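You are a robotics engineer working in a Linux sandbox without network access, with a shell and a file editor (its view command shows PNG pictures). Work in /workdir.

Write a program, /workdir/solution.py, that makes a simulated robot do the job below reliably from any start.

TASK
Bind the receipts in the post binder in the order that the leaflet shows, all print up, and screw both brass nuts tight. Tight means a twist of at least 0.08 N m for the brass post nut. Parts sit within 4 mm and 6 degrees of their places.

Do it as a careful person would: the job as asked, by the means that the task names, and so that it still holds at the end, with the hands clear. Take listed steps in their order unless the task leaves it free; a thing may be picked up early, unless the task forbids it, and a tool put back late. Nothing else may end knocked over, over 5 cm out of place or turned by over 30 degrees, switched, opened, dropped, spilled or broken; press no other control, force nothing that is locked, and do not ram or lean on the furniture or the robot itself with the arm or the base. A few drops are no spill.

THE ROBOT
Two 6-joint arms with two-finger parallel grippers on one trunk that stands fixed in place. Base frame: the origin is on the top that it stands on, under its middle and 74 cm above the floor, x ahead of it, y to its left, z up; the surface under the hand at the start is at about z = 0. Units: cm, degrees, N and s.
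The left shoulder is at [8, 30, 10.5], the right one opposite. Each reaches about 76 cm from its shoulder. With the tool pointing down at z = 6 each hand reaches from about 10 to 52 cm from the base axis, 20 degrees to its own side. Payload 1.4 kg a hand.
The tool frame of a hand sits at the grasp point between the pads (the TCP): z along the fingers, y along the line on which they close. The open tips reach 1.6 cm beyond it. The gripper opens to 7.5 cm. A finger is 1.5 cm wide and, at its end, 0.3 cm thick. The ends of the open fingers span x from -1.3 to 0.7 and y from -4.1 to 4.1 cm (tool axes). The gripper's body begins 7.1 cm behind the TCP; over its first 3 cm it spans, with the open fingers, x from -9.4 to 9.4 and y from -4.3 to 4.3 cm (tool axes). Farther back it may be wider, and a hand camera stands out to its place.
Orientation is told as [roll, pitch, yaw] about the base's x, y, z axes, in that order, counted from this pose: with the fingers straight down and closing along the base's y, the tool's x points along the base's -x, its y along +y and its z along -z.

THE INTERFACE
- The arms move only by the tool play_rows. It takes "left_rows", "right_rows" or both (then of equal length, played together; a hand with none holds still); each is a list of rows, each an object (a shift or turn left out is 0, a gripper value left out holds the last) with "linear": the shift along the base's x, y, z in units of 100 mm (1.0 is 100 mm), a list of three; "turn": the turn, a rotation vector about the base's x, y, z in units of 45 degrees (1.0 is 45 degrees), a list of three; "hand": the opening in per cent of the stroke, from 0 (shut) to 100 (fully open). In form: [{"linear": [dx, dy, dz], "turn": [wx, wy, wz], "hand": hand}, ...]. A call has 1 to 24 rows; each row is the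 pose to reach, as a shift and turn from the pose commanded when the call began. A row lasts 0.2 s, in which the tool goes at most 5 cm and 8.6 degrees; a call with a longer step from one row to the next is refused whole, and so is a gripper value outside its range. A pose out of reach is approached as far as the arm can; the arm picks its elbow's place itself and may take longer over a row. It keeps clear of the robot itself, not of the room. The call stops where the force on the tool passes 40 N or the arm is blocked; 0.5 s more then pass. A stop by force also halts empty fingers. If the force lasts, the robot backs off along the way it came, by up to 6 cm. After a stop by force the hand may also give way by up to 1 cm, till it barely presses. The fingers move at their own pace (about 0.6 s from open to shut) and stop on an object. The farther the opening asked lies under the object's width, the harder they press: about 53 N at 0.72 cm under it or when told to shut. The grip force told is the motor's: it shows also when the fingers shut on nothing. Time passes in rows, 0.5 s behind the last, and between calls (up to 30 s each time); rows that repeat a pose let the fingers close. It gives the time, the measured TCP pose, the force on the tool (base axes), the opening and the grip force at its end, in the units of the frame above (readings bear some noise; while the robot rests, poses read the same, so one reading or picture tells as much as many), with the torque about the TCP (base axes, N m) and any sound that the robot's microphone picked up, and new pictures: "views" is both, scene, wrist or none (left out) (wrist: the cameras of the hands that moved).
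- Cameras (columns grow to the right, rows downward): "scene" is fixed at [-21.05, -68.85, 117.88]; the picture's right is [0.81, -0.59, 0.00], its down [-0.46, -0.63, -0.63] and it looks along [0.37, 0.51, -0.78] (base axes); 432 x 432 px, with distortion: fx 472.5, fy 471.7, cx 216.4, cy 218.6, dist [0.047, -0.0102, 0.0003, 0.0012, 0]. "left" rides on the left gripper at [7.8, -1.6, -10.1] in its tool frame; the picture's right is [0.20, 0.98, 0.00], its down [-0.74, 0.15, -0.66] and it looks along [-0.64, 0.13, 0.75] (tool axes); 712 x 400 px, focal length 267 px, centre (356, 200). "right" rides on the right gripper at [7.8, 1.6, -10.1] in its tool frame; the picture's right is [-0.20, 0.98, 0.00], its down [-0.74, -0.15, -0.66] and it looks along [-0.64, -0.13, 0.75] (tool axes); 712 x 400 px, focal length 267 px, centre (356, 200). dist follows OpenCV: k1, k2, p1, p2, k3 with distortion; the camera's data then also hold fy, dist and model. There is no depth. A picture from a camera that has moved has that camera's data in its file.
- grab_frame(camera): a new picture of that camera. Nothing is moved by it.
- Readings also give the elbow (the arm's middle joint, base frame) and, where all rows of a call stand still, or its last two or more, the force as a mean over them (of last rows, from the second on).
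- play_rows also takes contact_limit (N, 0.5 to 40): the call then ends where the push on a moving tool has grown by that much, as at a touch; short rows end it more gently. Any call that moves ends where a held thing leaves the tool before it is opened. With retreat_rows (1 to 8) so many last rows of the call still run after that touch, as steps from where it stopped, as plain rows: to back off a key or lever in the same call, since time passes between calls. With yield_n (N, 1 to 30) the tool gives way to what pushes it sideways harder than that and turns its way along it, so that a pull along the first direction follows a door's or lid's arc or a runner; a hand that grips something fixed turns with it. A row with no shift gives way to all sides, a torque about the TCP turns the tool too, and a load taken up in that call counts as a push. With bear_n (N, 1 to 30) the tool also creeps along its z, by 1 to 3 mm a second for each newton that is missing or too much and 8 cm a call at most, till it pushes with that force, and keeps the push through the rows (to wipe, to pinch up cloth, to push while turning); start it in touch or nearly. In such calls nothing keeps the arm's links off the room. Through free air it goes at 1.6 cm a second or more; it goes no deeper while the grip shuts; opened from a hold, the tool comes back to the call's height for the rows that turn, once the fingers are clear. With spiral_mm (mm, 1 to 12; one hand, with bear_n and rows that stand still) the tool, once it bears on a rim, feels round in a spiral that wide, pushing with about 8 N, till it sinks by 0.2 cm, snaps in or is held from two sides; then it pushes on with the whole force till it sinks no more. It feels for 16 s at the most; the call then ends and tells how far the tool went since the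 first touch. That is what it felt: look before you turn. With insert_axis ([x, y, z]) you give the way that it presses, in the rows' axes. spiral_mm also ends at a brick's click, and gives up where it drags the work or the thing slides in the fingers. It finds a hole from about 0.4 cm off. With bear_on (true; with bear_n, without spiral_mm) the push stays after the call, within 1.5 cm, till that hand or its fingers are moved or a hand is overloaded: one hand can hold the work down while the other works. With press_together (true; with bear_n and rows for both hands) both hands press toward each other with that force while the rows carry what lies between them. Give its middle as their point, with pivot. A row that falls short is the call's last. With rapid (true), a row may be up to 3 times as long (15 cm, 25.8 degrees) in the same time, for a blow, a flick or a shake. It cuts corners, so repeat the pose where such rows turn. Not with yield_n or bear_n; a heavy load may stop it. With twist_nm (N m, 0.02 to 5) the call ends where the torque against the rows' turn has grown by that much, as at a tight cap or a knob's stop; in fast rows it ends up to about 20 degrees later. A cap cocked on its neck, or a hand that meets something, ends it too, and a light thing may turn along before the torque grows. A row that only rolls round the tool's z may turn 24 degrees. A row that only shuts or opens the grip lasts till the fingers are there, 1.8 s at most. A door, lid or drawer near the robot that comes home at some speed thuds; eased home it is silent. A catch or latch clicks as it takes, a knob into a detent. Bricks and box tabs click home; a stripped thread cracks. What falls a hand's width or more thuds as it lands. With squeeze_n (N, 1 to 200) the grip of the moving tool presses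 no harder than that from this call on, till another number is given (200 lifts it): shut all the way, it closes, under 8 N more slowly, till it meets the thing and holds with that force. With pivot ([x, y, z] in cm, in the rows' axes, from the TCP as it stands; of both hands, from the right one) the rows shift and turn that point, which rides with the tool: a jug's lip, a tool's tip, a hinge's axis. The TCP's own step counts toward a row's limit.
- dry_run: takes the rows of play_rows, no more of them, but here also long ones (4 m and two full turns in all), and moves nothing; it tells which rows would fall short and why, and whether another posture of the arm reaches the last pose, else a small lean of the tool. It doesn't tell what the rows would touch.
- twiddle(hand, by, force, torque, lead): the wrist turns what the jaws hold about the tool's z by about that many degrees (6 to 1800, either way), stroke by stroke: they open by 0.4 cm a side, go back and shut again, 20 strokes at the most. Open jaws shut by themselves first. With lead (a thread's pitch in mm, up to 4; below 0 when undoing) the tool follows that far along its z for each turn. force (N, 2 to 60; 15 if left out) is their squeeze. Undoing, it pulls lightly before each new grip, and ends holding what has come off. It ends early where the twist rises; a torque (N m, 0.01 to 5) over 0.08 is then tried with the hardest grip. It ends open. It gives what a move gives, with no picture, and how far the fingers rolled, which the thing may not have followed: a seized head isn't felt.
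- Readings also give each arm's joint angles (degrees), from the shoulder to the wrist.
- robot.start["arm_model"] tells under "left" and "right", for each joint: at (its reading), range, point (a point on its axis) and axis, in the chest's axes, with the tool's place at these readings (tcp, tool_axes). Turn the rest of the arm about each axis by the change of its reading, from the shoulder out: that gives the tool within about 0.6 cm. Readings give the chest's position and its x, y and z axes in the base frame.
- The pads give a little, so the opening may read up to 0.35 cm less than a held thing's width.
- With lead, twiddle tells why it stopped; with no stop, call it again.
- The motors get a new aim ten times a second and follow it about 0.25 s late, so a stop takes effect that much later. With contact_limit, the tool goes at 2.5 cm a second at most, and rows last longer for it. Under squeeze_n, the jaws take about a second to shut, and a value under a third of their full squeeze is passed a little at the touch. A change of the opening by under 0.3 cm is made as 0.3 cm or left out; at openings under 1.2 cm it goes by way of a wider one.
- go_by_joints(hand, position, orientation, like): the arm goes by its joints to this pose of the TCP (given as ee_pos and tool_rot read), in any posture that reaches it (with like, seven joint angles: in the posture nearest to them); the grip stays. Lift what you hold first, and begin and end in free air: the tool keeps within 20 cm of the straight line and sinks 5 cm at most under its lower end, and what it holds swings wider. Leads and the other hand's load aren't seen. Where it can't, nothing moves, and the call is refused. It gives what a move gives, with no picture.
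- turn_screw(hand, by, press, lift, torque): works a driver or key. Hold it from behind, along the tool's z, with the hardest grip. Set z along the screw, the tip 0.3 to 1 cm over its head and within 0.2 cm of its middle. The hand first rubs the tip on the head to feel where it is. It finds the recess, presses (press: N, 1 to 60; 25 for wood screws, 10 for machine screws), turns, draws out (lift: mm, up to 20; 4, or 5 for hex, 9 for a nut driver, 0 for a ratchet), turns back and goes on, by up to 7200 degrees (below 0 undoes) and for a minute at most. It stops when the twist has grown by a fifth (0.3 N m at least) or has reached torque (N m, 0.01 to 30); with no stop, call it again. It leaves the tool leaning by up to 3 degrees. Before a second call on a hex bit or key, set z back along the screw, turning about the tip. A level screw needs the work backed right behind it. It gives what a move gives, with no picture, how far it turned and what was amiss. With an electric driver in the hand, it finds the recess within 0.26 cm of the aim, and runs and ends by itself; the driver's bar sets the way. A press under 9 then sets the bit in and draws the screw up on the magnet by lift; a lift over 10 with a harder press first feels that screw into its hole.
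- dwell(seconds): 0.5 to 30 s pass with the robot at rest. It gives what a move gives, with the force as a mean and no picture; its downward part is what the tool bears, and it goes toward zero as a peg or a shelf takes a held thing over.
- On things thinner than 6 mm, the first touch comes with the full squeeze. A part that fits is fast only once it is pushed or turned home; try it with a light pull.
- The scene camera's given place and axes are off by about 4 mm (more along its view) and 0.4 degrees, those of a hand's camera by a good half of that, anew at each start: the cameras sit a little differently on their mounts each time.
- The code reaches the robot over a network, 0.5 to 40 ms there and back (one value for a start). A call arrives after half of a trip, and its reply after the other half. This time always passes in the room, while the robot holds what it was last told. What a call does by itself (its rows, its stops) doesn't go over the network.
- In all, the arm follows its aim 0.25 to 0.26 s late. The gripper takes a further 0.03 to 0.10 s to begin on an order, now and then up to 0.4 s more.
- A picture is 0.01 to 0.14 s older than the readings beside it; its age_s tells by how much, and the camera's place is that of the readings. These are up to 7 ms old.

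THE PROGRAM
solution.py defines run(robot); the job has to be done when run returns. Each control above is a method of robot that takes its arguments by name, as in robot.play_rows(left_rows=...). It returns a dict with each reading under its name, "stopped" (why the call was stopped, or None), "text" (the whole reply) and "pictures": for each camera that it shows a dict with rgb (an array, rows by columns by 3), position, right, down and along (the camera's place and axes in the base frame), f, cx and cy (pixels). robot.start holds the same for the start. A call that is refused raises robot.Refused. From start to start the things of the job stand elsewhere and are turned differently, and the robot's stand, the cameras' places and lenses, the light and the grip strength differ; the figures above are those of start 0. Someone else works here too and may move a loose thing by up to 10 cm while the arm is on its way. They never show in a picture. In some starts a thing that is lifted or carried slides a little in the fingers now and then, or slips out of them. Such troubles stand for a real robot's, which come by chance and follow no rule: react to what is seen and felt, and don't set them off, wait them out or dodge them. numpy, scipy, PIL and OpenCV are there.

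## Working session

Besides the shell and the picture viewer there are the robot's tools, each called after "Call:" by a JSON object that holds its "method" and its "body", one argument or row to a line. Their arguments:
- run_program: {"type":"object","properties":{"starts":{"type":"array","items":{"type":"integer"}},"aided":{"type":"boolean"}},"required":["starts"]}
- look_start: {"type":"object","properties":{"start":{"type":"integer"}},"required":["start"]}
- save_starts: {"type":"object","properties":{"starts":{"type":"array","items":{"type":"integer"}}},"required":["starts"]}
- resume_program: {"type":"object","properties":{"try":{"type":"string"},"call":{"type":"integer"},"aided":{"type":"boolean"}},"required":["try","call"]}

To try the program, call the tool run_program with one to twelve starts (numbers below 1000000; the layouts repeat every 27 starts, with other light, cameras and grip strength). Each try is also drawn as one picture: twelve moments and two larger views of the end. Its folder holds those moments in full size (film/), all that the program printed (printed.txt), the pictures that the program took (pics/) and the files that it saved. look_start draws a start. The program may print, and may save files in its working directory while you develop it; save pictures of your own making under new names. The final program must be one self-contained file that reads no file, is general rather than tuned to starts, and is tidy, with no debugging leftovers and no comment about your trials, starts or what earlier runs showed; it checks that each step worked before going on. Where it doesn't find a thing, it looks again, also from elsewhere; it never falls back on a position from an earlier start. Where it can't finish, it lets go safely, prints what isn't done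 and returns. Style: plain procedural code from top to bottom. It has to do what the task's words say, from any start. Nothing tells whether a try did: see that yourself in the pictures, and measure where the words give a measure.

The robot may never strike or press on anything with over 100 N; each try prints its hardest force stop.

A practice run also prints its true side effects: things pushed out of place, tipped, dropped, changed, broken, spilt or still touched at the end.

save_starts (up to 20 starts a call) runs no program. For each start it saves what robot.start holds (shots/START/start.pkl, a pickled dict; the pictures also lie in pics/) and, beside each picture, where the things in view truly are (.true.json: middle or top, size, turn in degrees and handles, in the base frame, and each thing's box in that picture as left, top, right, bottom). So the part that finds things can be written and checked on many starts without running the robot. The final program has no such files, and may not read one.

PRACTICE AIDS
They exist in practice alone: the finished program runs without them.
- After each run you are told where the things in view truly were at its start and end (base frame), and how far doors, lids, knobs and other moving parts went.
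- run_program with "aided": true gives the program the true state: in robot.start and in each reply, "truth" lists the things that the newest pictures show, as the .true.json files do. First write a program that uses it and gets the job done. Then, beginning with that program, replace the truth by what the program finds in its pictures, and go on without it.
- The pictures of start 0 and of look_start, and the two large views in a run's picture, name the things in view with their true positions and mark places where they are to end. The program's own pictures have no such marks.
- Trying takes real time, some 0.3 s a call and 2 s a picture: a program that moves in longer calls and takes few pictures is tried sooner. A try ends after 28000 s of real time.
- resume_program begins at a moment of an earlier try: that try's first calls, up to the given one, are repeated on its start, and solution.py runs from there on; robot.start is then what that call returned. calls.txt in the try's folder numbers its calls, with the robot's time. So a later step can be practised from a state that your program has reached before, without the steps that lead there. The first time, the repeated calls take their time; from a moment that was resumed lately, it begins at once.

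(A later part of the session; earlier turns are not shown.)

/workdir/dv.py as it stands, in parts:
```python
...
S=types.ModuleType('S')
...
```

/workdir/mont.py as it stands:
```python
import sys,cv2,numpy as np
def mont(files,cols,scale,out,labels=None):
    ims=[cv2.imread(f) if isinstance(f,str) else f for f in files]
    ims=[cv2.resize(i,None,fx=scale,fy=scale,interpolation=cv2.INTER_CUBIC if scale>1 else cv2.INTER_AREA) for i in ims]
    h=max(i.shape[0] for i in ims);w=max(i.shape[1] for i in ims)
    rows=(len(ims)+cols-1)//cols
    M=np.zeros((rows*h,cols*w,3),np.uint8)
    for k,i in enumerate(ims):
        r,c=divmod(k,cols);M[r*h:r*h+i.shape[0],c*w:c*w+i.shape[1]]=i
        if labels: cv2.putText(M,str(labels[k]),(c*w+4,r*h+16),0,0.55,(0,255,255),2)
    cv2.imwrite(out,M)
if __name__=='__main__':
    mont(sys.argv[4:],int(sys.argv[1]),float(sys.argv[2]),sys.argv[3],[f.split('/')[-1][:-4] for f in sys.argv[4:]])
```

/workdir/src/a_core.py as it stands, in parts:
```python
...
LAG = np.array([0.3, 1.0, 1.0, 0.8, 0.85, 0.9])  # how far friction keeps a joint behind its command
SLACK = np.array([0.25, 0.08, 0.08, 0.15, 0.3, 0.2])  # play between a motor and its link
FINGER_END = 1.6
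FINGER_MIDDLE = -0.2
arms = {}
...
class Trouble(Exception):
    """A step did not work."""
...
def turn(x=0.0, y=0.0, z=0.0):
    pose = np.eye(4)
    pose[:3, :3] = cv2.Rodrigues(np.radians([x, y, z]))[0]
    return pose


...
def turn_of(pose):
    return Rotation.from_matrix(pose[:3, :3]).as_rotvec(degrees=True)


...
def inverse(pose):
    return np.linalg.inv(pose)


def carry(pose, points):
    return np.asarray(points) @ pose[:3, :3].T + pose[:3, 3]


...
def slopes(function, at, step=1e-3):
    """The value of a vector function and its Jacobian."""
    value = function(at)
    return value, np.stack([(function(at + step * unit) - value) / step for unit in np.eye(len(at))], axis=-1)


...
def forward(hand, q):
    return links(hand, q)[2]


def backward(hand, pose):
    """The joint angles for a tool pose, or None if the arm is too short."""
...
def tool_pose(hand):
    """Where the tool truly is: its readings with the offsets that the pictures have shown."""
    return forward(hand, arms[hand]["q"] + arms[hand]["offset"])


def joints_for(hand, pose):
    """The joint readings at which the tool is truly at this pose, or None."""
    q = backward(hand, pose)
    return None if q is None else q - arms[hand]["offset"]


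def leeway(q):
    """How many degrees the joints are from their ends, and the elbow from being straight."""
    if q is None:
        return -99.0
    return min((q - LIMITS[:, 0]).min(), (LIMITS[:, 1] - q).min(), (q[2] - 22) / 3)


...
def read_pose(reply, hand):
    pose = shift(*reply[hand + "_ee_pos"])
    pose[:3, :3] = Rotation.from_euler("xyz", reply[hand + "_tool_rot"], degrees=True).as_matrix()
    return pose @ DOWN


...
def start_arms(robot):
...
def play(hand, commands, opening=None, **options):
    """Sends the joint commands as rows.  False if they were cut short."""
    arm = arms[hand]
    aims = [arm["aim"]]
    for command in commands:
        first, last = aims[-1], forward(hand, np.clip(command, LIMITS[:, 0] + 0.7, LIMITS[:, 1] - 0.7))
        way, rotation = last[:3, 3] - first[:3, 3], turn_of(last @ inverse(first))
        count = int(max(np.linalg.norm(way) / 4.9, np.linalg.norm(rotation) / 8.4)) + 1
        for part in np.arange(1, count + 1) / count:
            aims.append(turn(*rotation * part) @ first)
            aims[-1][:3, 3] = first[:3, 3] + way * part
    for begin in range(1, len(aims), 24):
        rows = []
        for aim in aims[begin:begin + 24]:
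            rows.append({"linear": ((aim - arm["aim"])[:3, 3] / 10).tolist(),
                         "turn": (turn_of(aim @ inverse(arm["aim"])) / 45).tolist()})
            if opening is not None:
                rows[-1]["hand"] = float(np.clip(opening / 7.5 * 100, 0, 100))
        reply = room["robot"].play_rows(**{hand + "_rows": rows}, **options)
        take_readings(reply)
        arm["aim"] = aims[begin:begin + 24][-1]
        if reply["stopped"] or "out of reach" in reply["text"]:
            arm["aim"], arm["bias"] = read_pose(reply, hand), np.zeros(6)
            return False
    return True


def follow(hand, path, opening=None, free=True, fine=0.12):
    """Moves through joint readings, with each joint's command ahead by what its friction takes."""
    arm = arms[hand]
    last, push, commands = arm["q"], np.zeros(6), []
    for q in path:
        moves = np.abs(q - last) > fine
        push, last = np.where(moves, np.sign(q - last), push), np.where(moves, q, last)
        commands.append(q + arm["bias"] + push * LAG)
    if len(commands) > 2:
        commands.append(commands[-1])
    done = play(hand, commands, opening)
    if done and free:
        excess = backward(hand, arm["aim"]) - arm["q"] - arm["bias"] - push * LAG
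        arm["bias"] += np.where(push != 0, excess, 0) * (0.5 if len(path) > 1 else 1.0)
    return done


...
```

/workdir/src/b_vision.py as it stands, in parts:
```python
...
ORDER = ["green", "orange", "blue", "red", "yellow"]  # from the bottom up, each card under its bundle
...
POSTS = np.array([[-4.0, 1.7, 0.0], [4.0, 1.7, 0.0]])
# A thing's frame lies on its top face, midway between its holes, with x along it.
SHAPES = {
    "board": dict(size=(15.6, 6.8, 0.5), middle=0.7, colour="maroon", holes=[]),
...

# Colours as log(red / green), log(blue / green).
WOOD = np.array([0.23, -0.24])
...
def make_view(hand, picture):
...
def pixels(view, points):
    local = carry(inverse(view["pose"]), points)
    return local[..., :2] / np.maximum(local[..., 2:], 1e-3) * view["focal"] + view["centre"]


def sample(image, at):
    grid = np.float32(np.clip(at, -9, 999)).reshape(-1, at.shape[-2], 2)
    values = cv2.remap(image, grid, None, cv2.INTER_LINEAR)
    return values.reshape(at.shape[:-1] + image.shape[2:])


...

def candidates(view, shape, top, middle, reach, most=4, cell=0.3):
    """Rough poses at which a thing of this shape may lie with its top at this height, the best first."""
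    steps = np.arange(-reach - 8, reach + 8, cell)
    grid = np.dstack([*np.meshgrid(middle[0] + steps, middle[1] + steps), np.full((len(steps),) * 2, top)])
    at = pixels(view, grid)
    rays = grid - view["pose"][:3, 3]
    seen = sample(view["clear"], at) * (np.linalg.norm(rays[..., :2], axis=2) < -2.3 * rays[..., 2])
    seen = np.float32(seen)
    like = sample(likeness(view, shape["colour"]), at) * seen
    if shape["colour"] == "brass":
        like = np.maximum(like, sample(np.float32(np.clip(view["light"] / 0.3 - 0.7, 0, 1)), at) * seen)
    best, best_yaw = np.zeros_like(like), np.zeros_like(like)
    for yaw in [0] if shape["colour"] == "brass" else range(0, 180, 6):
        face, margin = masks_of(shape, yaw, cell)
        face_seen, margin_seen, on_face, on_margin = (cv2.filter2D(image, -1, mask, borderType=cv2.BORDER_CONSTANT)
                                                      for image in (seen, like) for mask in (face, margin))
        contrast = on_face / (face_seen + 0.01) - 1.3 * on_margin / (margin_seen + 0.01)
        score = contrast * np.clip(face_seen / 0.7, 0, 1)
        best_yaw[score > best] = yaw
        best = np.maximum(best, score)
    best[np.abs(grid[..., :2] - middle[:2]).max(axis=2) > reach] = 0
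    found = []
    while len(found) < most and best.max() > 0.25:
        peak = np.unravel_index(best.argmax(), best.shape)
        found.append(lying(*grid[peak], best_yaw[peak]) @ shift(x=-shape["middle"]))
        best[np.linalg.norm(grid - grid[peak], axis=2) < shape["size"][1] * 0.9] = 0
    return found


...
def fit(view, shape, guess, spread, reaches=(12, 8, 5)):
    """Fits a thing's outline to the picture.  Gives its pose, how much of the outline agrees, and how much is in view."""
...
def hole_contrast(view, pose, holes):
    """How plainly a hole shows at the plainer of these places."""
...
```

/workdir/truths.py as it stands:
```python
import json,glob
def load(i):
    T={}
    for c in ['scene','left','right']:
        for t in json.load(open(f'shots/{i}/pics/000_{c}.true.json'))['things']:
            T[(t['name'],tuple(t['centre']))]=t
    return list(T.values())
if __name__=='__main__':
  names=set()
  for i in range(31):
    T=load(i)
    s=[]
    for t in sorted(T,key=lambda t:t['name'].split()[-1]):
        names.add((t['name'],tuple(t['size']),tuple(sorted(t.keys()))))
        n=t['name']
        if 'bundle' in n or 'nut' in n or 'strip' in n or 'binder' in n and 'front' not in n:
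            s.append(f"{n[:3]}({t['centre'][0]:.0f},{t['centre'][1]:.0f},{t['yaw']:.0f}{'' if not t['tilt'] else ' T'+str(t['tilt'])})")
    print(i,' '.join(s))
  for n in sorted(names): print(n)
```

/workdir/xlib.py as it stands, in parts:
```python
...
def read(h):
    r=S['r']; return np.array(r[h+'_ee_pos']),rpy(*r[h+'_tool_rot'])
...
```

View /workdir/v/a.png

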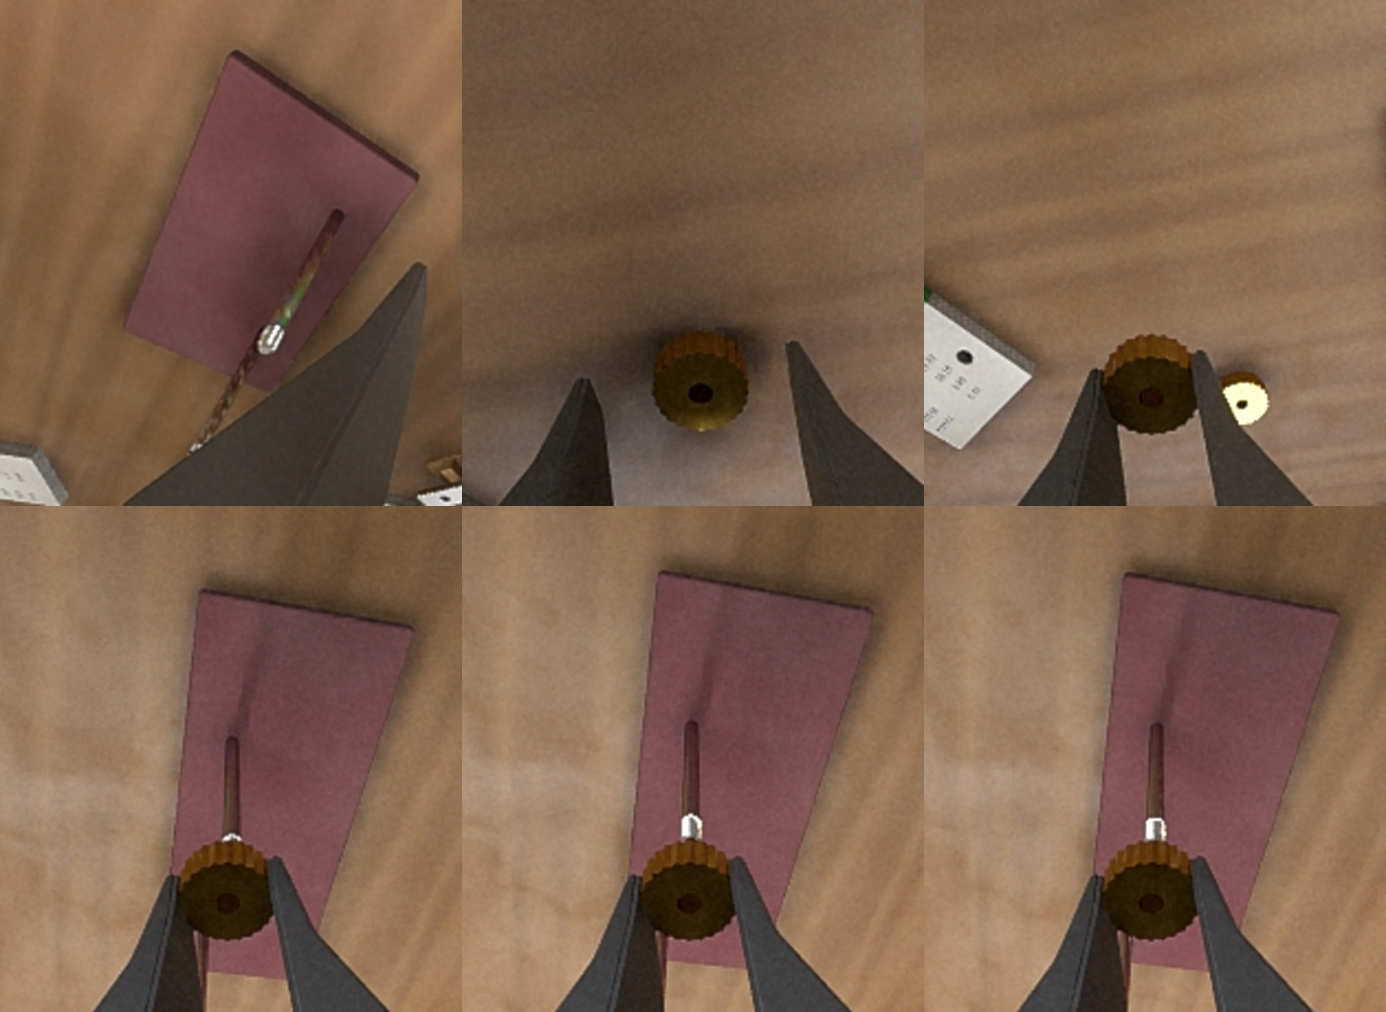

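```bash
cd /workdir; head -30 runs/011_start0/printed.txt | cut -c1-230; tail -12 runs/011_start0/printed.txt | cut -c1-230; ls runs/012_start0; head -20 runs/012_start0/printed.txt | cut -c1-200; python3 - <<'E'
import cv2
from mont import mont
mont([cv2.imread('/workdir/runs/011_start0/pics/008_left.png')[0:200,200:500],cv2.imread('/workdir/runs/011_start0/pics/026_left.png')[0:200,412:712]],2,2.2,'/workdir/v/a.png')
from dv import *
q=np.array([20,25,80,75,90,0.]);print(S.slopes(lambda a:S.forward('right',a)[:3,3],np.array([0,25,80,75,90,0.]))[1])
E
```

```text
calib err [ 0.18 -0.23 -0.43 -1.58 -1.94  2.45] offset [ 1.16  0.54 -0.89  1.42  2.21 -1.39] agree 1.00
found orange card [46.97 31.55  1.4 ] [  0.49  -0.85 -11.14] agree 1.00 seen 0.74 | orange card [47.6, 31.4, 1.4] yaw -11.0 tilt 0 z [1.3, 1.5]
calib err [ 0.44  0.66  0.27  0.17 -0.72 -0.6 ] offset [ 1.38  0.37 -0.23  1.5   1.89 -0.89] agree 1.00
found green card [23.56 39.68  1.55] [-0.33 -0.29  8.65] agree 1.00 seen 0.91 | green card [24.2, 39.5, 1.4] yaw 9.0 tilt 0 z [1.3, 1.5]
calib err [ 0.04  0.46  0.02  0.06 -0.2  -0.26] offset [ 1.79  0.35 -0.15  1.55  1.95 -0.37] agree 0.97
found green card [23.48 39.68  1.49] [ 0.05 -0.07  8.86] agree 0.97 seen 0.99 | green card [24.2, 39.5, 1.4] yaw 9.0 tilt 0 z [1.3, 1.5]
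down [22.9  39.35  2.35] [-0.13 -3.97  8.66] [23.28 39.64  2.5 ] [ 0.39 -4.99  8.85] F [1.6, -1.4, 3.1] T [-0.05, 0.08, 0.09] w 7.49 g 0.0
shut F [0.6, -1.2, 4.4] T [0.03, 0.03, 0.05] w 5.5 g 53.6
up F [-0.6, -0.6, -3.7] T [0.08, -0.08, -0.08] w 5.5 g 52.4
green card [24.5, 40.0, 11.5] yaw 9.0 tilt 1 z [11.2, 11.8]
inhand [-0.16  0.05  0.79] [ 1.88  5.25 -0.41] 0.8648648648648649 0.7350993377483444 [23.78 39.98 11.7 ] [-1.63 -1.13  9.73]
F [0.4, -1.1, 7.8] T [0.01, 0.24, 0.12] w 5.5 g 53.5 [37.51 14.3   1.59] [ -1.1   -5.05 -60.34]
green card [38.8, 14.2, 0.9] yaw -61.0 tilt 2 z [0.7, 1.1]
green card [38.9, 14.3, 0.1] yaw -61.0 tilt 0 z [0.0, 0.2]
calib err [ 0.17 -1.19 -0.24 -0.39 -0.29  0.29] offset [ 1.19  0.27 -0.48  1.33  2.29 -0.99] agree 1.00
found green card [38.2  14.54  0.14] [ -0.06  -0.72 -60.71] agree 1.00 seen 0.83 | green card [38.9, 14.3, 0.1] yaw -61.0 tilt 0 z [0.0, 0.2]
calib err [ 0.5  -0.62 -0.04  0.06 -0.81  0.25] offset [ 0.76  0.39 -0.62  1.54  2.31 -1.43] agree 0.97
found green card [38.37 14.47  0.16] [ -0.32  -0.59 -60.76] agree 0.97 seen 1.00 | green card [38.9, 14.3, 0.1] yaw -61.0 tilt 0 z [0.0, 0.2]
down [38.07 15.03  1.69] [ -2.35  -3.59 -60.63] [38.27 14.64  1.2 ] [ -2.65  -4.52 -60.72] F [2.3, 0.2, 7.0] T [0.09, -0.01, -0.09] w 7.49 g 0.1
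shut F [4.3, -1.4, 8.2] T [0.12, 0.13, -0.02] w 5.54 g 15.7
up F [1.1, -0.3, -3.9] T [0.04, -0.1, -0.03] w 5.5 g 16.1
green card [39.3, 13.5, 9.0] yaw -61.0 tilt 1 z [8.8, 9.2]
inhand [-0.34  0.02  1.53] [0.54 3.85 0.18] 0.9051724137931034 0.7682119205298014 [38.6  13.84  9.28] [ -1.34  -0.6  -61.37]
   approach [ 0.01  0.1  -0.48] [ 0.09 -0.67 -0.16  0.01 -0.03  0.04]
   approach [-0.04 -0.07 -0.27] [-0.17 -0.4  -0.06  0.15 -0.16 -0.26]
   approach [ 0.01  0.08 -0.19] [ 0.05 -0.13 -0.26  0.13 -0.08  0.05]
green card [33.1, 2.9, 8.8] yaw -90.0 tilt 0 z [8.6, 8.9] [33.1  3.6  8.9] [  0.   0. -90.] [32.51  3.18  9.01] [  0.11   0.28 -90.  ]
   approach [ 0.06  0.06 -0.49] [ 0.01 -0.72 -0.14  0.11 -0.25  0.05]
   approach [-0.02  0.02 -0.28] [ 0.02 -0.29 -0.23  0.17  0.06 -0.07]
green card [32.8, 2.5, 8.7] yaw -90.0 tilt 0 z [8.5, 8.8]
up F [1.1, -0.3, -3.9] T [0.04, -0.1, -0.03] w 5.5 g 16.1
green card [39.3, 13.5, 9.0] yaw -61.0 tilt 1 z [8.8, 9.2]
inhand [-0.34  0.02  1.53] [0.54 3.85 0.18] 0.9051724137931034 0.7682119205298014 [38.6  13.84  9.28] [ -1.34  -0.6  -61.37]
   approach [ 0.01  0.1  -0.48] [ 0.09 -0.67 -0.16  0.01 -0.03  0.04]
   approach [-0.04 -0.07 -0.27] [-0.17 -0.4  -0.06  0.15 -0.16 -0.26]
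   approach [ 0.01  0.08 -0.19] [ 0.05 -0.13 -0.26  0.13 -0.08  0.05]
green card [33.1, 2.9, 8.8] yaw -90.0 tilt 0 z [8.6, 8.9] [33.1  3.6  8.9] [  0.   0. -90.] [32.51  3.18  9.01] [  0.11   0.28 -90.  ]
   approach [ 0.06  0.06 -0.49] [ 0.01 -0.72 -0.14  0.11 -0.25  0.05]
   approach [-0.02  0.02 -0.28] [ 0.02 -0.29 -0.23  0.17  0.06 -0.07]
green card [32.8, 2.5, 8.7] yaw -90.0 tilt 0 z [8.5, 8.8]
   [35] play_rows None ['the left tool went since the first touch: [0.0, 0.03, -0.25]']
green card [32.7, 2.6, 8.3] yaw -90.0 tilt 5 z [7.9, 8.6] F [-3.5, -2.2, 4.7] T [0.07, -0.21, 0.11] w 5.5 g 16.1 65.0 board [32.5, 2.4, 4.1] yaw -90.0 tilt 0 z [0.0, 8.3]
calls.txt
film
film.png
log.pkl
pics
printed.txt
solution.py
calib err [ 0.18 -0.23 -0.43 -1.58 -1.94  2.45] offset [ 1.16  0.54 -0.89  1.42  2.21 -1.39] agree 1.00
found orange card [46.97 31.55  1.4 ] [  0.49  -0.85 -11.14] agree 1.00 seen 0.74 | orange card [47.6, 31.4, 1.4] yaw -11.0 tilt 0 z [1.3, 1.5]
calib err [ 0.45  0.66  0.28 -0.07 -0.76 -0.52] offset [ 1.44  0.38 -0.23  1.51  1.96 -0.88] agree 0.99
found green card [23.56 39.68  1.55] [-0.51 -0.3   8.69] agree 0.99 seen 0.90 | green card [24.2, 39.5, 1.4] yaw 9.0 tilt 0 z [1.3, 1.5]
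calib err [ 0.    0.45  0.01  0.   -0.02 -0.3 ] offset [ 1.83  0.33 -0.13  1.51  2.   -0.36] agree 0.97
found green card [23.46 39.67  1.49] [-0.01  0.03  8.83] agree 0.97 seen 1.00 | green card [24.2, 39.5, 1.4] yaw 9.0 tilt 0 z [1.3, 1.5]
down [22.69 39.2   2.26] [-0.41 -3.43  8.82] [23.26 39.64  2.2 ] [ 0.39 -4.99  8.83] F [2.3, -1.9, 6.3] T [0.1, 0.15, 0.07] w 7.49 g 0.0
shut F [1.0, -1.7, 6.8] T [-0.02, 0.24, 0.06] w 5.5 g 53.4
up F [-0.7, -1.2, -3.9] T [0.14, -0.05, -0.1] w 5.5 g 52.4
green card [25.1, 40.0, 11.5] yaw 8.0 tilt 3 z [11.1, 11.9]
inhand [-0.65  0.02  0.76] [0.54 3.92 0.23] 0.8545454545454545 0.7284768211920529 [24.43 39.95 11.67] [ 0.01 -2.57  8.75]
   approach [ 0.05 -0.   -0.56] [ 0.14 -0.84 -0.07  0.17  0.2   0.08]
green card [33.9, 3.2, 9.1] yaw -90.0 tilt 1 z [8.9, 9.3] [33.9  3.9  9.3] [  0.   0. -90.] [32.55  3.1   9.24] [ -0.18   0.82 -89.95]
   approach [ 0.05  0.06 -0.6 ] [ 0.07 -0.94 -0.08  0.06 -0.09  0.02]
green card [32.5, 2.4, 9.1] yaw -90.0 tilt 1 z [8.8, 9.3] [32.5  3.1  9.3] [  0.   0. -90.] [31.19  2.37  9.19] [  0.2    1.05 -89.95]
   approach [0.06 0.08 0.  ] [ 0.03 -0.   -0.02 -0.03 -0.26 -0.07]
   approach [ 0.    0.04 -0.19] [ 0.14  0.13 -0.61  0.53  0.24  0.13]
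OFFSET (0, 0) [ 0.2  -0.01 -0.36] [ 0.18 -0.08 -0.62] [ 0.23 -0.06 -0.75] green card [32.8, 2.5, 8.3] yaw -90.0 tilt 2 z [8.1, 8.5] F [2.8, -2.7, 10.5] T [-0.07, -0.01, -0.11] w 5.5 g 53.1
   approach [-0.03  0.02 -0.06] [ 0.01 -0.1   0.   -0.07  0.05  0.01]
OFFSET (0.15, 0) [ 0.13  0.08 -0.53] [ 0.12 -0.1  -0.81] [ 0.21 -0.   -0.85] green card [32.8, 2.4, 8.3] yaw -90.0 tilt 2 z [8.1, 8.5] F [4.7, -6.3, 9.1] T [0.16, 0.02, 0.0] w 5.5 g 53.0
[[-0.   -0.01 -0.43 -0.42  0.    0.  ]
 [ 0.59  0.    0.    0.   -0.29  0.08]
 [ 0.   -0.56 -0.36  0.08  0.    0.  ]]
```

View /workdir/v/a.png

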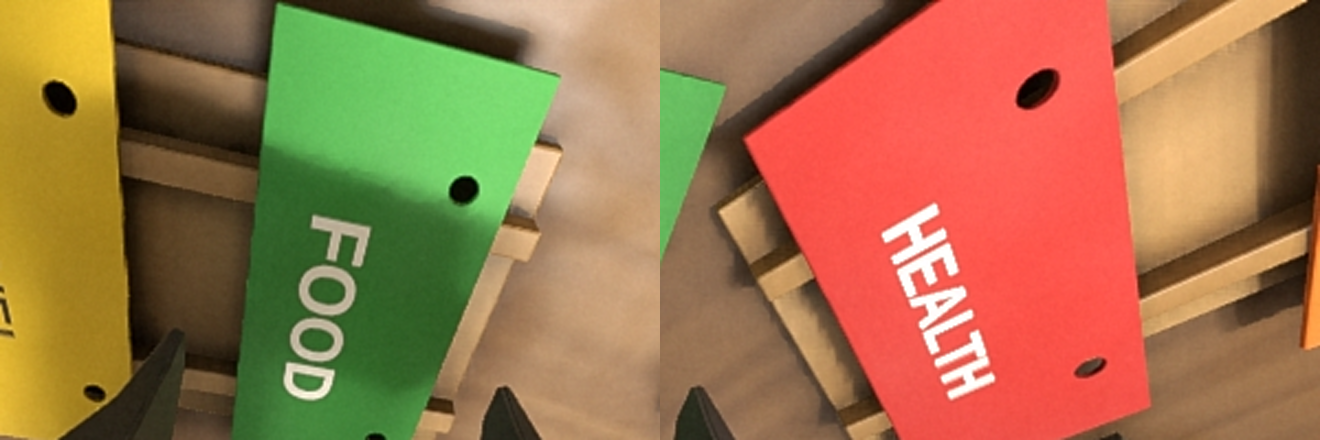

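```bash
cd /workdir
python3 - <<'E'
s=open('src/a_core.py').read()
i=s.index('def follow(hand')
s=s[:i]+'''def follow(hand, path, opening=None, **options):
    """Moves through joint readings, with each joint's command ahead by what its friction takes."""
    arm = arms[hand]
    last, push, commands = arm["q"], np.zeros(6), []
    for q in path:
        moves = np.abs(q - last) > 0.12
        push, last = np.where(moves, np.sign(q - last), push), np.where(moves, q, last)
        commands.append(q + arm["bias"] + push * LAG)
    return play(hand, commands + commands[-1:], opening, **options)


def joint_line(hand, first, last):
    """Steps from one set of joint angles to another, slow at both ends."""
    a, b = forward(hand, first), forward(hand, last)
    size = max(np.linalg.norm((a - b)[:3, 3]) / 3.0, np.abs(last - first).max() / 5.5)
    count = int(size + min(size, 1.0)) + 1
    parts = np.arange(1, count + 1) / count
    return [first + (last - first) * part for part in (parts + parts ** 2 * (3 - 2 * parts)) / 2]


def reach(hand, pose):
    q = joints_for(hand, pose)
    if leeway(q) < -2:
        raise Trouble("a pose is out of reach")
    return q


def slide(hand, pose, opening=None, step=1.5):
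    """Takes the tool straight to a pose near by."""
    first = tool_pose(hand)
    way, rotation = pose[:3, 3] - first[:3, 3], turn_of(pose @ inverse(first))
    count = int(max(np.linalg.norm(way), np.linalg.norm(rotation) / 3) / step) + 1
    path = []
    for part in np.arange(1, count + 1) / count:
        between = turn(*rotation * part) @ first
        between[:3, 3] = first[:3, 3] + way * part
        path.append(reach(hand, between))
    if not follow(hand, path, opening):
        raise Trouble("a move was stopped")


def approach(hand, q, opening=None, learn=0.5):
    """Comes down on these joint readings with every joint going the same way as always, which takes up its play."""
    arm = arms[hand]
    lag = np.sign(RUN_UP) * LAG
    run_up = [q - RUN_UP - lag] * 3 + [q + lag - RUN_UP * left for left in (1, 0.65, 0.35, 0.15, 0, 0, 0)]
    if not play(hand, [command + arm["bias"] for command in run_up], opening):
        raise Trouble("a move was stopped")
    arm["bias"] = np.clip(arm["bias"] + learn * (q - arm["q"]), -1.5, 1.5)


def shoulder_turn(hand, q, depth):
    """The turn of the shoulder alone that lowers the tool by so much."""
    unit = np.eye(6)[1]
    return unit * depth / (forward(hand, q) - forward(hand, q + unit))[2, 3]


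def dip(hand, depth):
    """Lowers the tool by the shoulder alone, so that the other joints stay where friction holds them."""
    arm = arms[hand]
    change = shoulder_turn(hand, arm["q"], depth)
    change += np.sign(change) * LAG
    if not play(hand, [arm["q"] + arm["bias"] + change * part for part in (0.2, 0.4, 0.6, 0.8, 1, 1)]):
        raise Trouble("a move was stopped")


def set_fingers(hand, opening, squeeze=200):
    play(hand, [backward(hand, arms[hand]["aim"])], opening, squeeze_n=squeeze)
'''
s=s.replace('''FINGER_END = 1.6''','''RUN_UP = np.array([1.0, 1.5, 2.0, -2.1, 2.5, 2.0])  # joint steps that together lower the tool about straight
FINGER_END = 1.6''')
s=s.replace('''            arm["aim"], arm["bias"] = read_pose(reply, hand), np.zeros(6)
''','''            arm["aim"] = read_pose(reply, hand)
''')
open('src/a_core.py','w').write(s)

s=open('src/b_vision.py').read()
i=s.index('SHAPES = {');j=s.index('# Colours as log')
s=s[:i]+'''# Depth is how far the fingertips reach below that face; spins are the turns that leave the thing alike.
SHAPES = {
    "board": dict(size=(15.6, 6.8, 0.5), colour="maroon", holes=[], middle=0.7),
    "bundle": dict(size=(13.0, 5.6, 0.9), colour="paper", holes=POSTS, depth=0.7),
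    "cover": dict(size=(13.6, 5.6, 0.5), colour="maroon", holes=POSTS, depth=0.55),
    "strip": dict(size=(11.0, 1.6, 0.5), colour="steel", holes=POSTS * [1, 0, 0], depth=0.55, spins=(0, 180)),
    "nut": dict(size=(2.2, 2.2, 1.3), colour="brass", holes=[], depth=0.75, spins=range(0, 360, 20)),
}
for number, colour in enumerate(ORDER):
    SHAPES[colour + " card"] = dict(size=(13.0, 5.6, 0.2), colour=colour, holes=POSTS, depth=0.5, tab=2.2 - 1.1 * number)
for shape in SHAPES.values():
    shape.setdefault("middle", 0.0)
    shape.setdefault("spins", (0,))

'''+s[j:]
s=s.replace('most=4, cell=0.3','most=4, cell=0.45').replace('range(0, 180, 6)','range(0, 180, 10)')
open('src/b_vision.py','w').write(s)
E
cat > t5.py <<'E'
# statistics of raw fits on start pictures
from dv import *
import truths,collections
st=collections.defaultdict(list)
def hue_of(v,p,sh):
    L,W,_=sh['size'];pts=np.array([[x*L/2+sh['middle'],y*W/2,0] for x in(-.85,-.7,-.5,-.35,.35,.5,.7,.85) for y in(-.6,-.2,.2,.6)])
    at=S.pixels(v,S.carry(p,pts))[None];ok=S.sample(v['clear'],at)[0]>.99
    return (np.median(S.sample(v['hue'],at)[0][ok],axis=0),np.median(S.sample(v['light'],at)[0][ok])) if ok.any() else (np.zeros(2),0)
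t0=time.time()
for i in range(31):
    r=pickle.load(open(f'shots/{i}/start.pkl','rb'));T=truths.load(i);S.start_arms(types.SimpleNamespace(start=r))
    for h in S.arms:
        v=S.make_view(h,r['pictures'][h]);mid=v['pose'][:3,3]+v['pose'][:3,2]*[15,15,0]
        for n,sh in S.SHAPES.items():
            top=sh['size'][2]+(S.REST_TOP if n in('cover','strip') or 'card' in n else 0)
            for g in S.candidates(v,sh,top,mid,26):
                sp=[1,1,1,4,4,5] if n not in('nut','strip') else [1,1,.3,1,1,5]
                f=S.fit(v,sh,g,sp)
                if len(sh['holes']) and n!='strip':
                    c=[S.hole_contrast(v,f['pose']@S.turn(z=a),sh['holes']) for a in (0,180)]
                    if c[1]>c[0]: f=S.fit(v,sh,f['pose']@S.turn(z=180),sp,(4,))
                    c=sorted(c)
                else: c=[0,S.hole_contrast(v,f['pose'],sh['holes'] if n=='strip' else [np.zeros(3)])]
                key={'board':'back','cover':'front'}.get(n,n.replace(' card',' tab'))
                d=[np.linalg.norm(S.carry(f['pose'],[sh['middle']+.7*('card' in n),0,0])[:2]-t['centre'][:2]) for t in T if key in t['name']]+[99]
                hu,li=hue_of(v,f['pose'],sh)
                st[n,min(d)<3].append((f['agree'],f['seen'],*c,*hu,li,f['pose'][2,3]-top,np.degrees(np.arccos(f['pose'][2,2])),i))
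print(time.time()-t0)
for k,x in sorted(st.items()):
    x=np.array(x);g=x[(x[:,0]>.7)&(x[:,1]>.55)]
    print(k,len(x),len(g))
    if len(g): print('    min',g.min(0),'\n    med',np.median(g,0),'\n    max',g.max(0))
E
python3 t5.py
```

```text
110.4778823852539
('blue card', np.False_) 63 15
    min [ 0.71  0.61  0.01  0.01 -0.05 -0.08  0.72 -0.93  0.72  2.  ] 
    med [ 0.93  0.87  0.08  1.8   0.01 -0.03  0.85 -0.64  1.92 16.  ] 
    max [ 1.    1.    0.35  3.39  0.04  0.05  0.98  0.61  5.31 30.  ]
('blue card', np.True_) 1 1
    min [ 0.89  0.69  0.02  3.14 -0.16  0.49  0.8  -0.1   4.2  17.  ] 
    med [ 0.89  0.69  0.02  3.14 -0.16  0.49  0.8  -0.1   4.2  17.  ] 
    max [ 0.89  0.69  0.02  3.14 -0.16  0.49  0.8  -0.1   4.2  17.  ]
('board', False) 93 33
    min [ 0.7   0.55  0.    0.    0.3  -0.15 -0.45 -3.31  1.07  0.  ] 
    med [ 0.86  0.75  0.    0.05  0.42 -0.01  0.04 -1.36  5.44 15.  ] 
    max [ 0.96  1.    0.    0.58  0.51  0.1   0.26  0.22 15.96 30.  ]
('board', np.True_) 2 0
('bundle', np.False_) 179 13
    min [ 0.73  0.55  0.    0.01 -0.16 -0.1   0.58 -1.    1.94  2.  ] 
    med [ 0.83  0.61  0.02  1.9   0.03 -0.04  0.79 -0.35  3.67 17.  ] 
    max [ 0.93  1.    0.18  3.45  0.07  0.49  0.96  0.65 16.24 25.  ]
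('bundle', np.True_) 69 59
    min [ 0.84  0.57  0.01  0.92 -0.05 -0.08  0.69 -1.08  0.22  0.  ] 
    med [ 1.    0.88  0.11  2.26  0.02 -0.04  0.83 -0.05  2.42 13.  ] 
    max [ 1.    1.    0.2   3.39  0.1   0.02  0.98  0.62  4.94 30.  ]
('cover', np.False_) 94 8
    min [ 0.71  0.6   0.    0.04  0.18 -0.18 -0.34 -0.73  0.83  4.  ] 
    med [ 0.73  0.7   0.02  0.08  0.36 -0.07 -0.18  0.15  3.91 15.5 ] 
    max [ 0.77  0.85  0.04  1.16  0.47  0.01  0.3   1.23  7.34 29.  ]
('cover', np.True_) 28 18
    min [ 0.71  0.57  0.06  1.    0.38 -0.05 -0.32 -1.    1.01  1.  ] 
    med [ 0.91  0.93  1.32  1.67  0.42  0.02  0.13 -0.42  2.8  16.5 ] 
    max [ 0.98  1.    1.59  2.08  0.5   0.11  0.26  0.38  4.76 30.  ]
('green card', np.False_) 54 10
    min [ 0.72  0.56  0.    0.01 -0.27 -0.34  0.12 -0.85  0.77  2.  ] 
    med [ 0.82  0.65  0.02  0.09  0.01 -0.05  0.82 -0.47  2.2   9.5 ] 
    max [ 1.    0.91  0.19  2.21  0.04 -0.    0.88  0.41  3.97 29.  ]
('green card', np.True_) 1 1
    min [ 0.98  0.64  0.03  2.21 -0.56 -0.73  0.06  1.17  3.76 17.  ] 
    med [ 0.98  0.64  0.03  2.21 -0.56 -0.73  0.06  1.17  3.76 17.  ] 
    max [ 0.98  0.64  0.03  2.21 -0.56 -0.73  0.06  1.17  3.76 17.  ]
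('nut', np.False_) 218 5
    min [ 0.72  0.62  0.    0.01 -0.01 -1.14 -1.31 -0.02  0.11  1.  ] 
    med [ 0.78  0.91  0.    0.15  0.12 -0.29  0.37  0.02  0.16 11.  ] 
    max [ 1.    1.    0.    1.55  0.42 -0.    0.75  0.16  0.65 29.  ]
('nut', np.True_) 30 21
    min [ 0.72  0.56  0.    0.    0.11 -1.11 -1.26 -0.43  0.05  0.  ] 
    med [ 1.    1.    0.    1.99  0.26 -0.91 -0.5  -0.05  0.22 15.  ] 
    max [ 1.    1.    0.    2.66  0.43 -0.51  0.29  0.14  0.44 28.  ]
('orange card', np.False_) 42 2
    min [ 0.72  0.62  0.01  0.03  0.31 -0.38 -0.42 -0.85  2.8   4.  ] 
    med [ 0.76  0.64  0.02  0.03  0.31 -0.31 -0.25 -0.43  3.98  6.  ] 
    max [ 0.8   0.67  0.03  0.04  0.32 -0.25 -0.09 -0.01  5.17  8.  ]
('orange card', np.True_) 28 24
    min [ 0.81  0.58  0.01  0.73  0.36 -0.8  -0.43 -1.21  0.64  0.  ] 
    med [ 0.97  0.91  0.02  2.29  0.57 -0.71 -0.08 -0.11  2.13 16.5 ] 
    max [ 1.    1.    0.03  2.92  0.69 -0.46  0.16  0.44  4.31 30.  ]
('red card', np.False_) 56 2
    min [ 0.78  0.61  0.01  0.28  0.45 -0.05 -0.19  0.06  2.91  3.  ] 
    med [ 0.8   0.74  0.1   0.29  0.46 -0.02 -0.04  0.99  3.27 10.  ] 
    max [ 0.81  0.87  0.2   0.3   0.47  0.02  0.12  1.92  3.63 17.  ]
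('red card', np.True_) 29 24
    min [ 0.76  0.68  0.01  0.46  0.72 -0.15 -0.45 -1.38  0.07  0.  ] 
    med [ 0.94  0.85  0.02  2.26  1.01 -0.07 -0.1  -0.08  2.04 14.5 ] 
    max [ 1.    1.    0.06  2.96  1.08  0.01  0.05  0.44  4.76 30.  ]
('strip', np.False_) 195 5
    min [ 0.75  0.59  0.    0.01  0.03 -0.09  0.42  0.16  0.64  1.  ] 
    med [ 0.78  0.65  0.    0.11  0.06 -0.07  0.76  0.35  0.73 21.  ] 
    max [ 0.94  0.71  0.    2.33  0.07 -0.04  0.82  0.4   0.77 28.  ]
('strip', np.True_) 50 26
    min [ 0.71  0.58  0.    0.   -0.05 -0.09  0.46 -0.72  0.1   0.  ] 
    med [ 0.9   1.    0.    1.91  0.02 -0.    0.99  0.19  0.87 13.5 ] 
    max [ 1.    1.    0.    2.94  0.06  0.07  1.32  0.82  2.18 29.  ]
('yellow card', np.False_) 40 5
    min [ 0.7   0.56  0.    0.01 -0.02 -0.88  0.01 -0.52  0.98  0.  ] 
    med [ 0.77  0.57  0.01  0.04  0.05 -0.39  0.24 -0.07  1.99 10.  ] 
    max [ 0.79  0.6   0.03  0.13  0.14 -0.23  0.64  1.01  3.71 25.  ]
('yellow card', np.True_) 1 1
    min [ 1.    0.66  0.01  2.86  0.26 -1.19 -0.17  0.66  3.21 17.  ] 
    med [ 1.    0.66  0.01  2.86  0.26 -1.19 -0.17  0.66  3.21 17.  ] 
    max [ 1.    0.66  0.01  2.86  0.26 -1.19 -0.17  0.66  3.21 17.  ]
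```

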